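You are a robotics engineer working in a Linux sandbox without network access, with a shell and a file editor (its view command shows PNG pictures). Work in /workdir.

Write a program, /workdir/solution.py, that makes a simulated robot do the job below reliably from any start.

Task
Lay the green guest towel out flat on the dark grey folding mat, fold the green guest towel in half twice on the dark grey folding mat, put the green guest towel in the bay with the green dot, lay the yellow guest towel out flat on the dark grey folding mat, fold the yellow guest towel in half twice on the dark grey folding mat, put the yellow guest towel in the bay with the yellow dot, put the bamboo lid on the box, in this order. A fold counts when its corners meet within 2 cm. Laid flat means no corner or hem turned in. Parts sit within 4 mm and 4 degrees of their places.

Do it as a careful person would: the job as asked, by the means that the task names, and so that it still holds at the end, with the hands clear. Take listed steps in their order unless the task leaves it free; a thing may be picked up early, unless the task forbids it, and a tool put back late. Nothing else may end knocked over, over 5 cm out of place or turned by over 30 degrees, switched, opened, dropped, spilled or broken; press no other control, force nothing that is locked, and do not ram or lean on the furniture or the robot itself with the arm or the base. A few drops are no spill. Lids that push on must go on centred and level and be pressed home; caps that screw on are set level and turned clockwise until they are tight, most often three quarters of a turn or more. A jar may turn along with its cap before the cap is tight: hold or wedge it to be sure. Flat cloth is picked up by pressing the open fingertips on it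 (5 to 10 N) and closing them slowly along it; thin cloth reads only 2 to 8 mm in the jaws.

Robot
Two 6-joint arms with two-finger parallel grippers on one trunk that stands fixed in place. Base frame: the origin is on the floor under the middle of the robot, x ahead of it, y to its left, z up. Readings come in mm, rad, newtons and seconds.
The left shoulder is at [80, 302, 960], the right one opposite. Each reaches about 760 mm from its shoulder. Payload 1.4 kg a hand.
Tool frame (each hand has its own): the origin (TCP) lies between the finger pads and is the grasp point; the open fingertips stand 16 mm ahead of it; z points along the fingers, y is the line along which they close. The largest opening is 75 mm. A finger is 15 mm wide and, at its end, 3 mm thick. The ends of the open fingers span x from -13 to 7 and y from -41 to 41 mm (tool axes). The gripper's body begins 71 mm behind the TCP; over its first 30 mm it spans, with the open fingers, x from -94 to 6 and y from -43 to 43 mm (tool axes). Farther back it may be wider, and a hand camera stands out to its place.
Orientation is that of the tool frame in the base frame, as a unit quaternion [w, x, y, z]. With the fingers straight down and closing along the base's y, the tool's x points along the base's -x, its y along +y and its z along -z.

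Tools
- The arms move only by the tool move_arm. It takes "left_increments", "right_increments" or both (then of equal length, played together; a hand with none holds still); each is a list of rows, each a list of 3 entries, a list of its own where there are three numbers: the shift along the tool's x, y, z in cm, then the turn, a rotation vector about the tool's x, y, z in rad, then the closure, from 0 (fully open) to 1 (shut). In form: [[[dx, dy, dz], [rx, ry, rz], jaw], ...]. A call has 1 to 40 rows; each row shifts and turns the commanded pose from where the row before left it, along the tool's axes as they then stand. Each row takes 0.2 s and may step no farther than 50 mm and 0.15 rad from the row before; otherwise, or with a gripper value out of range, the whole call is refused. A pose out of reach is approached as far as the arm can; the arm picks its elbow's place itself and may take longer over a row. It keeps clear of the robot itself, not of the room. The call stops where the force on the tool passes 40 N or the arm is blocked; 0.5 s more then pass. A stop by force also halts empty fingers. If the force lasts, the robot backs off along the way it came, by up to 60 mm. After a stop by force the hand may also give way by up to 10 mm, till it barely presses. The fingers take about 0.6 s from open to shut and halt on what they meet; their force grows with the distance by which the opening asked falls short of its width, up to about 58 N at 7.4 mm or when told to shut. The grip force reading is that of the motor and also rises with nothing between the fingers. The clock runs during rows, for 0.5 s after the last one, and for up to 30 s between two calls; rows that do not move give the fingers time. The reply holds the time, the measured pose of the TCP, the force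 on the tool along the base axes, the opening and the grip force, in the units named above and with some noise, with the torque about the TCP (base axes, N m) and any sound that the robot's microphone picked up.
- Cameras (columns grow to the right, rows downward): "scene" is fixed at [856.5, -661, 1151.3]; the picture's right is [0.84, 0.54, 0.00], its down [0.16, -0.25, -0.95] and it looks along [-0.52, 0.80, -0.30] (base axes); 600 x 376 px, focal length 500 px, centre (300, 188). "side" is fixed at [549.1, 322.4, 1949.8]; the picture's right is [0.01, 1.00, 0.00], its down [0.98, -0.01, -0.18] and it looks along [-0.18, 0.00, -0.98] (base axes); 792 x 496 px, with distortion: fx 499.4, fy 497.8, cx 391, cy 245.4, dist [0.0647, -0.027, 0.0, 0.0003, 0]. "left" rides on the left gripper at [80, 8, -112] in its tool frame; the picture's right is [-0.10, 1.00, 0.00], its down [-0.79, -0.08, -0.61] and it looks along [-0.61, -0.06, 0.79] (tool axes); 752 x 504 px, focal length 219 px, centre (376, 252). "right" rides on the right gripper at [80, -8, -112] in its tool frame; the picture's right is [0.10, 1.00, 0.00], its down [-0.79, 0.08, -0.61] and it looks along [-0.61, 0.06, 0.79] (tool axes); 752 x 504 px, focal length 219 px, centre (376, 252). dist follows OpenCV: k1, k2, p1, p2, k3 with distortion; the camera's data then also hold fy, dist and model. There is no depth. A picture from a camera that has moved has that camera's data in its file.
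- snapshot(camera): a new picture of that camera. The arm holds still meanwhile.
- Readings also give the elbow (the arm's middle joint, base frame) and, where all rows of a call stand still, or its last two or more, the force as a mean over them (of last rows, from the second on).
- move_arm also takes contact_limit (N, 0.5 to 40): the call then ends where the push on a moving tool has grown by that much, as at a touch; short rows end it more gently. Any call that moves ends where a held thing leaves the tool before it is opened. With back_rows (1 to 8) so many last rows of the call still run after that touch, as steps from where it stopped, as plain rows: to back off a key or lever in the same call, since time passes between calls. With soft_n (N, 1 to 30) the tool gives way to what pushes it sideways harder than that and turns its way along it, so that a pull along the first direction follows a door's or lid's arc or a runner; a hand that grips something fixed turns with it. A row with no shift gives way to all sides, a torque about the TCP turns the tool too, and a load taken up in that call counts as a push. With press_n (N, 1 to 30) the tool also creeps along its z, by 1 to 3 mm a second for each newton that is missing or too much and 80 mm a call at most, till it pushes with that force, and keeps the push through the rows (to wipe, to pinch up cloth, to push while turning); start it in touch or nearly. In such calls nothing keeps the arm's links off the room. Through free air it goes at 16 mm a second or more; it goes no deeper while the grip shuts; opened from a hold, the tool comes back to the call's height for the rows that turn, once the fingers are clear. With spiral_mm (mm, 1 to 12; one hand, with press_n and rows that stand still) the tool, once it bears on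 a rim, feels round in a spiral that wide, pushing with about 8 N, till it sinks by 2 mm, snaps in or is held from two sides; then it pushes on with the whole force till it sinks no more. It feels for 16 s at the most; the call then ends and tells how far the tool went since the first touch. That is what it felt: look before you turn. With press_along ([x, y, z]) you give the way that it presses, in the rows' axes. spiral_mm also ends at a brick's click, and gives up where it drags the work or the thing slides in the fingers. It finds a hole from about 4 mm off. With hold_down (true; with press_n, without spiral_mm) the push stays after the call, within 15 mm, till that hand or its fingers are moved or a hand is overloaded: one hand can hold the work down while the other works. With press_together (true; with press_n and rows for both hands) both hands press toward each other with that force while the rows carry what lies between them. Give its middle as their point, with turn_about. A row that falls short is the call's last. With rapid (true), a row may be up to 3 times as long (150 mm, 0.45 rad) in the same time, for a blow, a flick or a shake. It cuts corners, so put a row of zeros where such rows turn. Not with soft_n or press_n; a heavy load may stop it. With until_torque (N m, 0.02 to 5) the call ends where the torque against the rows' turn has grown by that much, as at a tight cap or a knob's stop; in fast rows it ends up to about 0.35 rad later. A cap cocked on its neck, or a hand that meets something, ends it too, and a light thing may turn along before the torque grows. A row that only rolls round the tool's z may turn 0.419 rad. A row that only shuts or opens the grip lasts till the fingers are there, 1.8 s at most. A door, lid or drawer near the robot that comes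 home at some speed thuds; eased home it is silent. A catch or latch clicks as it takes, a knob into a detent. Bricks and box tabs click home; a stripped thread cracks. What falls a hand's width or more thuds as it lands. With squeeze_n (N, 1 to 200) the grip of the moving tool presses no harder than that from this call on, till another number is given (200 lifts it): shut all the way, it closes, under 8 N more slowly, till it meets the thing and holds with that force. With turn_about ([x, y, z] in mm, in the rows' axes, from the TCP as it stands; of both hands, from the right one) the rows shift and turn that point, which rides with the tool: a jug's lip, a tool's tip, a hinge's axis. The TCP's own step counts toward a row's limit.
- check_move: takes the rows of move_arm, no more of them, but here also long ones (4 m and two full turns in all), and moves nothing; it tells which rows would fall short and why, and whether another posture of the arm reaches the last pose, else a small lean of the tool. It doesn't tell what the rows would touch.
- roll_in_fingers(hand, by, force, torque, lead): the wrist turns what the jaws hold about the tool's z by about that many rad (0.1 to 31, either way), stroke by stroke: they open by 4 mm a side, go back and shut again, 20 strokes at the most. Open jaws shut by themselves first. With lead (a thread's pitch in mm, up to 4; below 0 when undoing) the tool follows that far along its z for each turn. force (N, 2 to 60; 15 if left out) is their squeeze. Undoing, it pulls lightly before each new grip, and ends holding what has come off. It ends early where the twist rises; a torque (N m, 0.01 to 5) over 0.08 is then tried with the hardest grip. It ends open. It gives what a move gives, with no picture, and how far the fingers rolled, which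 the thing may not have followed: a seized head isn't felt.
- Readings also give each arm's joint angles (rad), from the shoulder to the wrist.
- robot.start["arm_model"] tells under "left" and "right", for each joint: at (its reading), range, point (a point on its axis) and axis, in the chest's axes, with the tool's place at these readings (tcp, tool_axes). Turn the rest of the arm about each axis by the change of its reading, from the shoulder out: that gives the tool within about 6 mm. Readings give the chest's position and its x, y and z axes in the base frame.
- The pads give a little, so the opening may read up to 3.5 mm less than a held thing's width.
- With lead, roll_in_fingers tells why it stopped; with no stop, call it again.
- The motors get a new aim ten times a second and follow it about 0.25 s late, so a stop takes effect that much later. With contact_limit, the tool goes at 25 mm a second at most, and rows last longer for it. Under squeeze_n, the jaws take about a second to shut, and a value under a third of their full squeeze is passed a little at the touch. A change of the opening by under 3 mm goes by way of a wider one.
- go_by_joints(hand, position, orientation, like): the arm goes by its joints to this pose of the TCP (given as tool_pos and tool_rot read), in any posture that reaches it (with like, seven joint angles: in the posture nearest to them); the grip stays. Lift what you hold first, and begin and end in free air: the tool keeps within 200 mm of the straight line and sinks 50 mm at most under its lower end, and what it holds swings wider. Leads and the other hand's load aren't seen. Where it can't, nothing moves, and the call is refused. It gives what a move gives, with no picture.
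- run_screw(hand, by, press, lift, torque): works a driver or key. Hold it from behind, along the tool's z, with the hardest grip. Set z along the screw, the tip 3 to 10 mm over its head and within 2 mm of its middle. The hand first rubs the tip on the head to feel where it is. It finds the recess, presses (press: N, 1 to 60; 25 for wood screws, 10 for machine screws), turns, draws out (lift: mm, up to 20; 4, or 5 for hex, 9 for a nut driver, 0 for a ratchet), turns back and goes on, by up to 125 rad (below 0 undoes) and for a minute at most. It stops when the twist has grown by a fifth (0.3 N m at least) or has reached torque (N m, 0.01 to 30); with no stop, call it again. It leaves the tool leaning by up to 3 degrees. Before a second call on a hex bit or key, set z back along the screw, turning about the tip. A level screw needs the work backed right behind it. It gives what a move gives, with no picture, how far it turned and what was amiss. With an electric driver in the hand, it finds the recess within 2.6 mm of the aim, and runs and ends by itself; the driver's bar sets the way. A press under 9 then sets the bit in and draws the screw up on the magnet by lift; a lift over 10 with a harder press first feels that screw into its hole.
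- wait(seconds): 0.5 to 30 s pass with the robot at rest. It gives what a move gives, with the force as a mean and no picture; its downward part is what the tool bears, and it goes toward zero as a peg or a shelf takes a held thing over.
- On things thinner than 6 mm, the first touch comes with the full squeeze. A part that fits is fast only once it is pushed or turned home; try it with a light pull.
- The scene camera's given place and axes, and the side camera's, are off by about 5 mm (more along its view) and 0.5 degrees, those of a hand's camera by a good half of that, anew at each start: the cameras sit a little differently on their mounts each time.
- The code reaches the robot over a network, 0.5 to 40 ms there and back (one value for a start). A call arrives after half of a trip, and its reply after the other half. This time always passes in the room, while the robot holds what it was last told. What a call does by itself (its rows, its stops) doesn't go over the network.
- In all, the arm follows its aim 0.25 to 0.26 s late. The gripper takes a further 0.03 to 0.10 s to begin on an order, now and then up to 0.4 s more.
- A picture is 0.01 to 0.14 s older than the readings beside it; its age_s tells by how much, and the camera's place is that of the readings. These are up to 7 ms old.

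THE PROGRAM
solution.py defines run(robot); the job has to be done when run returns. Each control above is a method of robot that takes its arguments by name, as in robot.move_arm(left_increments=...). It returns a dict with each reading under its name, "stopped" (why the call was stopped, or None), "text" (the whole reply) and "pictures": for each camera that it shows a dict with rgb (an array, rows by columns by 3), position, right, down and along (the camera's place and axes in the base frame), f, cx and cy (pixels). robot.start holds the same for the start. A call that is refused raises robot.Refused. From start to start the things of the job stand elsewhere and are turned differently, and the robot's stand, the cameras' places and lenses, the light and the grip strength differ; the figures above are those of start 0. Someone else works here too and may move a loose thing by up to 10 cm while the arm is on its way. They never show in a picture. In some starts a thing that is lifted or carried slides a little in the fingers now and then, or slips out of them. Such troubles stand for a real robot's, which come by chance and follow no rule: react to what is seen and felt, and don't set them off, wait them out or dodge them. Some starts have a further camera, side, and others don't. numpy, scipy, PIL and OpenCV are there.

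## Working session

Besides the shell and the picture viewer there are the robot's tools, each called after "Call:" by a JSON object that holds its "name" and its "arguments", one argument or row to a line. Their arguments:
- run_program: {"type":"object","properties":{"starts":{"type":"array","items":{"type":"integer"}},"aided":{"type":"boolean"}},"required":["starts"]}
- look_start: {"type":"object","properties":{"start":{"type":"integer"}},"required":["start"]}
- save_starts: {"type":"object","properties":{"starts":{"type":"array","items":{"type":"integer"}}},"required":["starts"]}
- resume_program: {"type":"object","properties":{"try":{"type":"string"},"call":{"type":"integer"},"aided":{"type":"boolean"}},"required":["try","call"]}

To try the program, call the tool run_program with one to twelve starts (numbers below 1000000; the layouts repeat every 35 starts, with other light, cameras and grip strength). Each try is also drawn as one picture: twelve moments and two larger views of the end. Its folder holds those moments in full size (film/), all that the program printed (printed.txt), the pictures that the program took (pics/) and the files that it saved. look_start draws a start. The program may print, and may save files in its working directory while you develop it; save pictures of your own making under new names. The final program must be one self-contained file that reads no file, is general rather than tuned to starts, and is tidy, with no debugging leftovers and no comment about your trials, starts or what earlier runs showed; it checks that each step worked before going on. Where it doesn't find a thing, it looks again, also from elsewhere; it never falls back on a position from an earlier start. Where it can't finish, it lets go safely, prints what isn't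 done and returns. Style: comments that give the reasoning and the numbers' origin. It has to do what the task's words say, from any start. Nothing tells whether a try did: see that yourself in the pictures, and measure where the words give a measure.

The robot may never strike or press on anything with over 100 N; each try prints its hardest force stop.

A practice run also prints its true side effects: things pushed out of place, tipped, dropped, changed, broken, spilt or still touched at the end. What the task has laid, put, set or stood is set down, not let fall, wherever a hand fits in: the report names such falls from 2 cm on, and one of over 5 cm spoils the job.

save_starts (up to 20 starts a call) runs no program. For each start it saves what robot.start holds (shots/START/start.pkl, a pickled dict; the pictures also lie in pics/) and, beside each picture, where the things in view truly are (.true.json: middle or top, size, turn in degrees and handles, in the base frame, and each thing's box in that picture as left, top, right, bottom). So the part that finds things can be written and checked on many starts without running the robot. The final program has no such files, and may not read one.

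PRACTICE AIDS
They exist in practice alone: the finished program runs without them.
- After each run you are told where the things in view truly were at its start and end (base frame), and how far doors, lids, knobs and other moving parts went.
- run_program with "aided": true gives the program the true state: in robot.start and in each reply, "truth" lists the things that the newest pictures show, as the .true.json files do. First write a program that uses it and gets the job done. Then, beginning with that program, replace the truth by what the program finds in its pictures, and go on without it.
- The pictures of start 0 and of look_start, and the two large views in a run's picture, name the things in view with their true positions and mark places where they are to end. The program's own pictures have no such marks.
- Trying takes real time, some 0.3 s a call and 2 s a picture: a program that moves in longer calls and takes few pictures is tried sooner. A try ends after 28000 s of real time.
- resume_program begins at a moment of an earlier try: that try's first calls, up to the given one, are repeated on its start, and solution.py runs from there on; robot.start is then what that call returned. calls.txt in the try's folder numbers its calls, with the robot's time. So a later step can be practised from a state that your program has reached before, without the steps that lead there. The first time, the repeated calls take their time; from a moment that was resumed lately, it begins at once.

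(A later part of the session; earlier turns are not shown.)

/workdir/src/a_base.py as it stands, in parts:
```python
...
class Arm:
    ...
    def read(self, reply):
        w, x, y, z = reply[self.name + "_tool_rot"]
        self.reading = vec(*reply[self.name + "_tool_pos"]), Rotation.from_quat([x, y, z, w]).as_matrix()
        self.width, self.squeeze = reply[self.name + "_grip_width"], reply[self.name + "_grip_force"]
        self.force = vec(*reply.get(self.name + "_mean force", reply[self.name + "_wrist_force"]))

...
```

```bash
cd /workdir; cat solution.py; for r in runs/03[5-9]*; do echo $r; cut -c1-170 $r/log.txt; done
```

```text
import sys; sys.path.insert(0,'/workdir')
from ex2 import *
def run(robot):
    d=Ex(robot,('031_start15',66)); d.begin('green')
    k=runno()-37
    if k==0: d.classic(inset=10,roll=0.7)
    if k==1: d.classic(inset=3,roll=0.7,depth=25)
    if k==2: d.classic(inset=14,roll=0.4,depth=50)
runs/035_start15
[5/102.0] strip   tip [116, 8, 143] w 74.8 e [12, 12, -246, -245] n [48, 46, 41, 46] z [13, 7, 5, 11] xy 257
[49/115.2]    pinch ('l', 8.5, 48.1)
[50/115.2] pinched tip [-98, 28, 9] w 8.5 e [211, 211, -7, 0] n [33, 31, 21, 28] z [13, 7, 3, 19] xy 217
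[69/118.5] laid    tip [71, 31, 29] w 8.5 e [35, 35, -13, 7] n [34, 32, 20, 29] z [13, 7, 33, 41] xy 50
[74/119.7] open    tip [71, 29, 29] w 40.5 e [35, 35, 35, 43] n [35, 33, 29, 29] z [13, 7, 49, 52] xy 10
[82/121.1] out1    tip [103, 28, 39] w 40.5 e [4, 4, 11, 20] n [37, 35, 32, 30] z [11, 5, 34, 36] xy 17
[90/123.7] out2    tip [148, 28, 96] w 40.5 e [-41, -41, -31, -18] n [36, 34, 33, 32] z [9, 3, 20, 17] xy 23
[96/126.2] end     tip [166, -4, 139] w 75.1 e [-59, -59, -49, -36] n [68, 66, 65, 64] z [9, 3, 20, 17] xy 23
runs/036_start15
[4/102.0] strip   tip [116, 7, 143] w 74.8 e [11, 11, -246, -246] n [49, 47, 42, 47] z [13, 7, 5, 11] xy 257
[48/114.9]    pinch ('l', 8.8, 32.5)
[49/114.9] pinched tip [-9, 49, 13] w 8.8 e [94, 94, -92, -87] n [36, 34, 21, 28] z [13, 7, 6, 11] xy 187
[80/120.3] laid    tip [50, 54, 20] w 8.8 e [-79, -89, -94, -72] n [44, 45, 37, 51] z [3, 5, 20, 21] xy 26
[87/121.5] open    tip [49, 53, 19] w 34.7 e [-80, -90, -95, -74] n [46, 46, 38, 53] z [3, 5, 20, 20] xy 26
[92/122.8] out     tip [77, 46, 85] w 34.7 e [-107, -117, -122, -102] n [53, 53, 45, 60] z [3, 5, 20, 20] xy 25
runs/037_start15
[5/102.0] strip   tip [116, 7, 143] w 74.8 e [11, 11, -246, -246] n [49, 47, 42, 47] z [13, 7, 5, 11] xy 257
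[64/117.8]    pinch ('l', 6.5, 43.9)
[65/117.8] pinched tip [-106, 25, 9] w 6.5 e [221, 221, -16, -2] n [36, 35, 13, 28] z [13, 7, 11, 18] xy 237
[90/121.3] laid    tip [66, 30, 29] w 6.1 e [44, 44, -18, 4] n [33, 31, 14, 29] z [13, 7, 38, 43] xy 65
[97/122.5] open    tip [67, 30, 28] w 40.1 e [43, 43, 27, 34] n [32, 30, 28, 35] z [13, 7, 42, 42] xy 16
[118/128.9] end     tip [167, -5, 139] w 74.5 e [-56, -56, -64, -52] n [67, 65, 66, 68] z [11, 5, 23, 20] xy 12
runs/038_start15
[5/102.0] strip   tip [116, 8, 143] w 74.8 e [11, 11, -246, -246] n [48, 46, 41, 46] z [13, 7, 5, 11] xy 257
[48/112.9]    pinch ('l', 7.1, 35.0)
[50/112.9] pinched tip [-115, 37, 12] w 7.1 e [226, 227, -9, -3] n [25, 23, 12, 19] z [13, 7, 7, 24] xy 236
[72/116.3] laid    tip [71, 40, 30] w 6.8 e [37, 38, -12, 4] n [22, 20, 11, 21] z [13, 7, 34, 43] xy 51
[80/117.5] open    tip [71, 39, 30] w 39.8 e [37, 37, 17, 31] n [23, 21, 23, 21] z [13, 7, 37, 39] xy 20
[98/123.9] end     tip [167, -5, 138] w 74.8 e [-59, -58, -76, -59] n [67, 65, 69, 67] z [11, 5, 29, 23] xy 18
runs/039_start15
[4/102.0] strip   tip [115, 7, 144] w 74.8 e [12, 12, -245, -245] n [48, 46, 41, 46] z [13, 7, 5, 11] xy 257
[70/120.0]    pinch ('l', 6.8, 41.4)
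[71/120.0] pinched tip [-105, 12, 11] w 6.8 e [218, 219, -24, -13] n [47, 45, 25, 36] z [13, 7, 14, 20] xy 244
[87/123.4] laid    tip [63, 16, 30] w 6.5 e [51, 50, -27, -6] n [42, 40, 23, 39] z [13, 7, 39, 48] xy 79
[93/124.5] open    tip [62, 15, 30] w 40.5 e [51, 50, 25, 33] n [42, 40, 40, 44] z [13, 7, 51, 51] xy 26
[110/131.1] end     tip [166, -3, 139] w 75.1 e [-53, -53, -64, -51] n [61, 59, 62, 62] z [11, 5, 22, 19] xy 13
```

```bash
cd /workdir; grep -h -A1 "FOLD1" runs/0[23]*/log.txt | grep -v '^--' | paste - - | python3 -c "
import sys,re,numpy as np
for l in sys.stdin:
    try:
        size=eval(re.search(r'size (\[.*?\])',l).group(1)); ex=float(re.search(r'excess (\S+)',l).group(1)); ar=float(re.search(r'area (\S+)',l).group(1))
        n,e,z=[np.array(eval(re.search(k+r' (\[.*?\])',l[l.index(' F1'):]).group(1))) for k in(' n',' e',' z')]
    except Exception as x: continue
    out=[]
    for s in(1,-1):
        i=[k for k in range(4) if e[k]*s>0]
        if len(i)==2: i.sort(key=lambda k:z[k]); out.append((int(n[i[1]]-n[i[0]]),int(s*(e[i[1]]-e[i[0]]))))
    print(size,ex,ar,out)
"; grep -h "stowed\|F2" runs/031*/log.txt | cut -c1-130
```

```text
[122.0, 256.9] 2.51 0.507 [(1, -5), (-10, 5)]
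[128.1, 254.2] 5.15 0.527 [(6, -2), (8, 2)]
[127.5, 255.5] 2.46 0.528 [(8, -1), (7, 0)]
[127.0, 255.3] 4.15 0.526 [(-8, 5), (-4, -7)]
[131.5, 254.9] 5.86 0.544 [(1, -4), (-3, 2)]
[127.6, 254.3] 5.43 0.526 [(-7, 3), (-2, -4)]
[127.2, 253.5] 2.47 0.522 [(2, 0), (5, -1)]
[128.2, 253.9] 5.29 0.528 [(7, -3), (0, 3)]
[125.3, 243.0] 17.92 0.521 [(5, -3), (8, 1)]
[127.7, 253.9] 5.69 0.524 [(3, -6), (-14, 6)]
[128.5, 253.8] 2.75 0.527 [(10, -3), (6, 4)]
[127.2, 257.7] 4.94 0.531 [(-15, 5), (-8, -9)]
[128.0, 253.6] 3.38 0.527 [(-1, -1), (-9, 2)]
[123.0, 226.0] 23.16 0.509 [(11, -5), (-4, 6)]
[129.2, 251.8] 6.09 0.528 [(-1, -1), (0, 2)]
[129.7, 254.5] 2.27 0.533 [(3, -1), (-1, 2)]
[128.8, 254.1] 5.51 0.531 [(1, -1), (-3, -2)]
[129.2, 253.0] 5.66 0.529 [(1, 3), (5, -2)]
[127.3, 253.4] 3.97 0.523 [(-6, 0), (-7, -2)]
[129.3, 247.6] 6.38 0.519 [(-1, -1), (-1, -1)]
[398/136.1]    F2 n [-3, -14, 7, 10] e [-2, -14, 2, 14] z [3, 17, 15, 3] xy 37 3d 40 0.27 775
[475/159.1]    stowed #97 n [-2, -9, 6, 5] e [-1, -12, 1, 12] z [9, 18, 21, 9] xy 29 3d 30 0.26 781
[656/211.4]    F2 n [-5, -11, 7, 9] e [-5, -13, -1, 20] z [3, 11, 14, 3] xy 38 3d 39 0.28 775
[747/235.2]    stowed #151 n [-6, -9, 10, 4] e [-6, -13, -1, 19] z [9, 16, 18, 9] xy 35 3d 35 0.26 779
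[1381/471.2]    F2 n [-16, -10, 13, 13] e [-26, -6, 22, 10] z [3, 18, 3, 14] xy 56 3d 56 0.29 772
[1470/495.8]    stowed #315 n [-9, 1, -8, 17] e [-24, -1, 17, 7] z [9, 23, 9, 15] xy 41 3d 41 0.28 775
[1065/312.9]    F2 n [-6, 0, 9, -2] e [-12, -9, 21, 0] z [8, 3, 3, 18] xy 36 3d 37 0.28 769
[1161/338.1]    stowed #212 n [-9, 3, 11, -5] e [-11, -9, 20, 0] z [14, 9, 9, 25] xy 38 3d 38 0.28 781
[2370/704.4]    F2 n [-3, -4, 7, 0] e [-12, 1, 19, -7] z [11, 22, 3, 5] xy 33 3d 34 0.27 775
[2449/728.5]    stowed #463 n [-5, -7, 11, 0] e [-11, 2, 16, -7] z [17, 29, 12, 11] xy 32 3d 33 0.28 784
[369/125.1]    F2 n [4, -17, 4, 10] e [3, -18, -2, 17] z [3, 15, 21, 3] xy 44 3d 45 0.28 772
[458/148.1]    stowed #98 n [5, -13, 0, 9] e [3, -15, 0, 12] z [11, 17, 28, 9] xy 34 3d 35 0.28 776
[1085/326.7]    F2 n [6, 4, 0, -10] e [-5, 13, 0, -9] z [3, 3, 19, 13] xy 26 3d 28 0.27 773
[1175/350.0]    stowed #224 n [4, 12, -5, -12] e [-8, 17, -1, -7] z [9, 12, 24, 18] xy 33 3d 34 0.28 786
[627/195.5]    F2 n [5, 11, 4, -19] e [-8, 25, 6, -23] z [3, 6, 4, 3] xy 56 3d 56 0.29 774
[715/218.8]    stowed #149 n [0, 14, 5, -20] e [-7, 22, 5, -21] z [9, 12, 9, 9] xy 55 3d 55 0.25 789
[1292/393.6]    F2 n [-3, -5, -3, 11] e [-7, -15, -6, 27] z [15, 5, 3, 3] xy 44 3d 44 0.28 776
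[1406/419.0]    stowed #280 n [-1, -3, -4, 8] e [-1, -12, -6, 20] z [22, 13, 9, 10] xy 34 3d 34 0.25 787
[394/142.3]    F2 n [-8, -8, 11, 6] e [-5, -10, -1, 16] z [3, 16, 22, 3] xy 30 3d 33 0.28 773
[486/165.6]    stowed #110 n [-7, -6, 4, 8] e [-5, -11, 0, 16] z [9, 22, 27, 9] xy 30 3d 33 0.26 783
[962/336.3]    F2 n [2, -1, -1, 0] e [-9, 4, 13, -7] z [15, 22, 3, 8] xy 22 3d 25 0.28 777
[1055/359.0]    stowed #245 n [8, 2, -20, 10] e [-9, 2, 11, -5] z [23, 35, 9, 19] xy 34 3d 37 0.25 783
[1504/495.1]    F2 n [-1, -4, 5, 0] e [-10, -6, 17, 0] z [12, 3, 3, 20] xy 28 3d 29 0.28 769
[1604/519.4]    stowed #345 n [11, 7, -10, -7] e [4, 3, -17, 9] z [19, 9, 9, 27] xy 30 3d 32 0.26 783
[705/236.3]    F2 n [3, -4, 1, 0] e [-8, 0, 5, 3] z [5, 15, 18, 3] xy 13 3d 18 0.25 781
[801/261.2]    stowed #156 n [4, -5, -3, 3] e [-9, 2, 5, 3] z [11, 20, 26, 9] xy 15 3d 21 0.26 784
[1318/443.5]    F2 n [1, -1, 0, 0] e [-5, -11, -4, 19] z [15, 9, 4, 3] xy 30 3d 31 0.26 773
[1415/468.0]    stowed #282 n [8, 6, 3, -16] e [-1, -9, -2, 13] z [20, 14, 9, 9] xy 31 3d 32 0.26 778
[417/148.8]    F2 n [2, -23, 9, 11] e [5, -28, 4, 18] z [3, 4, 25, 3] xy 57 3d 57 0.3 772
[527/177.5]    stowed #109 n [-3, -15, 8, 10] e [3, -22, 4, 15] z [9, 42, 22, 9] xy 45 3d 56 0.27 789
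[1054/363.8]    F2 n [0, -2, 6, -4] e [-12, -2, 24, -11] z [10, 18, 3, 3] xy 37 3d 37 0.27 775
[1143/386.7]    stowed #244 n [-2, 1, 5, -5] e [-11, 1, 19, -10] z [14, 25, 10, 9] xy 31 3d 31 0.25 784
[735/226.5]    F2 n [1, -14, 2, 12] e [2, -19, -1, 19] z [3, 5, 17, 3] xy 46 3d 46 0.29 773
[839/250.4]    stowed #162 n [3, -9, -4, 9] e [3, -17, -1, 15] z [9, 11, 25, 10] xy 37 3d 37 0.28 780
[1538/521.3]    F2 n [12, -7, -3, -2] e [23, -2, -13, -7] z [4, 17, 7, 3] xy 40 3d 40 0.27 776
[1651/544.7]    stowed #376 n [8, -6, -2, 0] e [18, 1, -12, -7] z [9, 23, 13, 9] xy 32 3d 33 0.28 781
[597/205.2]    F2 n [10, -4, -5, -2] e [14, -7, -7, -1] z [8, 6, 12, 20] xy 25 3d 26 0.27 777
[687/228.2]    stowed #151 n [7, -3, -3, -1] e [12, -5, -6, 0] z [12, 11, 17, 25] xy 21 3d 21 0.25 784
```

```bash
cd /workdir; python3 - <<'E'
import glob,re,numpy as np
for f in sorted(glob.glob('runs/031*/log.txt')):
    L=open(f).read().split('\n')
    for i,l in enumerate(L):
        if 'FOLD1' in l:
            p=[x for x in L[:i] if 'pinched:' in x][-1]; sh=[x for x in L[:i] if 'SHAPE' in x][-1]
            c=np.array(eval(re.search(r'line (\[.*?\])',p).group(1)))
            n,e,z=[np.array(eval(re.search(k+r' (\[.*?\])',L[i+1][L[i+1].index(' F1'):]).group(1))) for k in(' n',' e',' z')]
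            out=[]
            for s in(1,-1):
                j=[k for k in range(4) if e[k]*s>0]; j.sort(key=lambda k:c[k])   # near corner first (goes on top?)
                if len(j)==2: out.append('near %d far %d imb %3d -> n(near-far) %3d dz %3d de %3d'%(c[j[0]],c[j[1]],-c[j[0]]-c[j[1]],n[j[0]]-n[j[1]],z[j[0]]-z[j[1]],s*(e[j[0]]-e[j[1]])))
            print(f[9:16],' | '.join(out),p[p.index('miss'):],sh[sh.index('sides'):])
E
```

```text
start1/ near -99 far 102 imb  -3 -> n(near-far)  -6 dz  -6 de   2 | near -102 far 103 imb  -1 -> n(near-far)  -8 dz  -5 de  -2 miss [0, 1] [-2, -3] sides [255, 252, 246, 244] diag 354 351
start11 near -104 far 102 imb   2 -> n(near-far)  -8 dz  -4 de   1 | near -102 far 105 imb  -3 -> n(near-far)  -7 dz  -4 de   0 miss [-2, 2] [0, -1] sides [258, 252, 255, 252] diag 357 363
start11 near -97 far 94 imb   3 -> n(near-far)   8 dz  -9 de  -5 | near -113 far 99 imb  14 -> n(near-far)   4 dz  -8 de   7 miss [0, 2] [-1, -2] sides [248, 252, 256, 249] diag 353 358
start14 near -99 far 101 imb  -2 -> n(near-far)  -1 dz -10 de   4 | near -100 far 100 imb   0 -> n(near-far)   3 dz  -5 de  -2 miss [1, 2] [-2, -3] sides [250, 248, 259, 252] diag 357 357
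start14 near -101 far 91 imb  10 -> n(near-far)   7 dz  -4 de  -3 | near -102 far 101 imb   1 -> n(near-far)   2 dz  -9 de   4 miss [-3, 3] [-4, -2] sides [244, 250, 255, 246] diag 350 354
start15 near -103 far 102 imb   1 -> n(near-far)  -2 dz  -6 de   0 | near -104 far 101 imb   3 -> n(near-far)  -5 dz  -6 de   1 miss [-4, 0] [-3, -4] sides [255, 250, 245, 248] diag 356 350
start15 near -104 far 102 imb   2 -> n(near-far)  -7 dz  -4 de   3 | near -100 far 94 imb   6 -> n(near-far)   0 dz  -6 de  -3 miss [-3, 0] [-1, -1] sides [253, 246, 255, 255] diag 360 354
start19 near -104 far 102 imb   2 -> n(near-far)  -5 dz  -4 de   3 | near -101 far 104 imb  -3 -> n(near-far)  -8 dz  -3 de  -1 miss [-4, 1] [-2, -2] sides [255, 256, 256, 253] diag 359 363
start19 near -99 far 102 imb  -3 -> n(near-far)  -3 dz  -5 de   6 | near -111 far 101 imb  10 -> n(near-far)  14 dz  -6 de  -6 miss [-2, 1] [-1, -1] sides [254, 247, 244, 250] diag 352 352
start2/ near -116 far 102 imb  14 -> n(near-far) -10 dz  -4 de   3 | near -104 far 101 imb   3 -> n(near-far)  -6 dz  -7 de  -4 miss [0, -2] [-2, 0] sides [257, 255, 250, 255] diag 359 360
start20 near -113 far 100 imb  13 -> n(near-far)  15 dz -15 de  -5 | near -109 far 102 imb   7 -> n(near-far)   8 dz  -7 de   9 miss [0, 1] [-1, -2] sides [245, 253, 256, 255] diag 359 355
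start20 near -100 far 102 imb  -2 -> n(near-far)   1 dz  -6 de   1 | near -107 far 101 imb   6 -> n(near-far)   9 dz  -5 de  -2 miss [-4, 3] [-3, -2] sides [246, 252, 255, 249] diag 354 354
start24 near -101 far 105 imb  -4 -> n(near-far) -11 dz  -4 de   5 | near -101 far 91 imb  10 -> n(near-far)   4 dz  -5 de  -6 miss [-3, 2] [-4, -1] sides [244, 255, 254, 254] diag 355 358
start24 near -100 far 103 imb  -3 -> n(near-far)   1 dz  -6 de   1 | near -97 far 102 imb  -5 -> n(near-far)   0 dz  -6 de  -2 miss [-1, 2] [-2, -1] sides [256, 247, 247, 246] diag 350 354
start3/ near -104 far 101 imb   3 -> n(near-far)  -3 dz  -6 de   1 | near -105 far 97 imb   8 -> n(near-far)   1 dz -13 de  -2 miss [-1, 1] [-3, -1] sides [255, 256, 253, 256] diag 362 359
start5/ near -101 far 104 imb  -3 -> n(near-far)  -1 dz  -6 de   1 | near -105 far 100 imb   5 -> n(near-far)   3 dz  -8 de   2 miss [0, 1] [-2, -2] sides [258, 251, 251, 250] diag 357 358
start7/ near -100 far 100 imb   0 -> n(near-far)  -1 dz  -7 de  -3 | near -99 far 105 imb  -6 -> n(near-far)  -5 dz  -6 de   2 miss [-3, 1] [-2, -1] sides [258, 249, 246, 246] diag 356 352
start7/ near -108 far 102 imb   6 -> n(near-far)   6 dz  -5 de   0 | near -108 far 101 imb   7 -> n(near-far)   7 dz  -6 de   2 miss [-2, 2] [0, -1] sides [245, 243, 256, 249] diag 351 351
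start9/ near -98 far 101 imb  -3 -> n(near-far)   1 dz  -6 de   1 | near -105 far 96 imb   9 -> n(near-far)   1 dz  -6 de   1 miss [2, 0] [0, 1] sides [248, 250, 258, 246] diag 348 360
```

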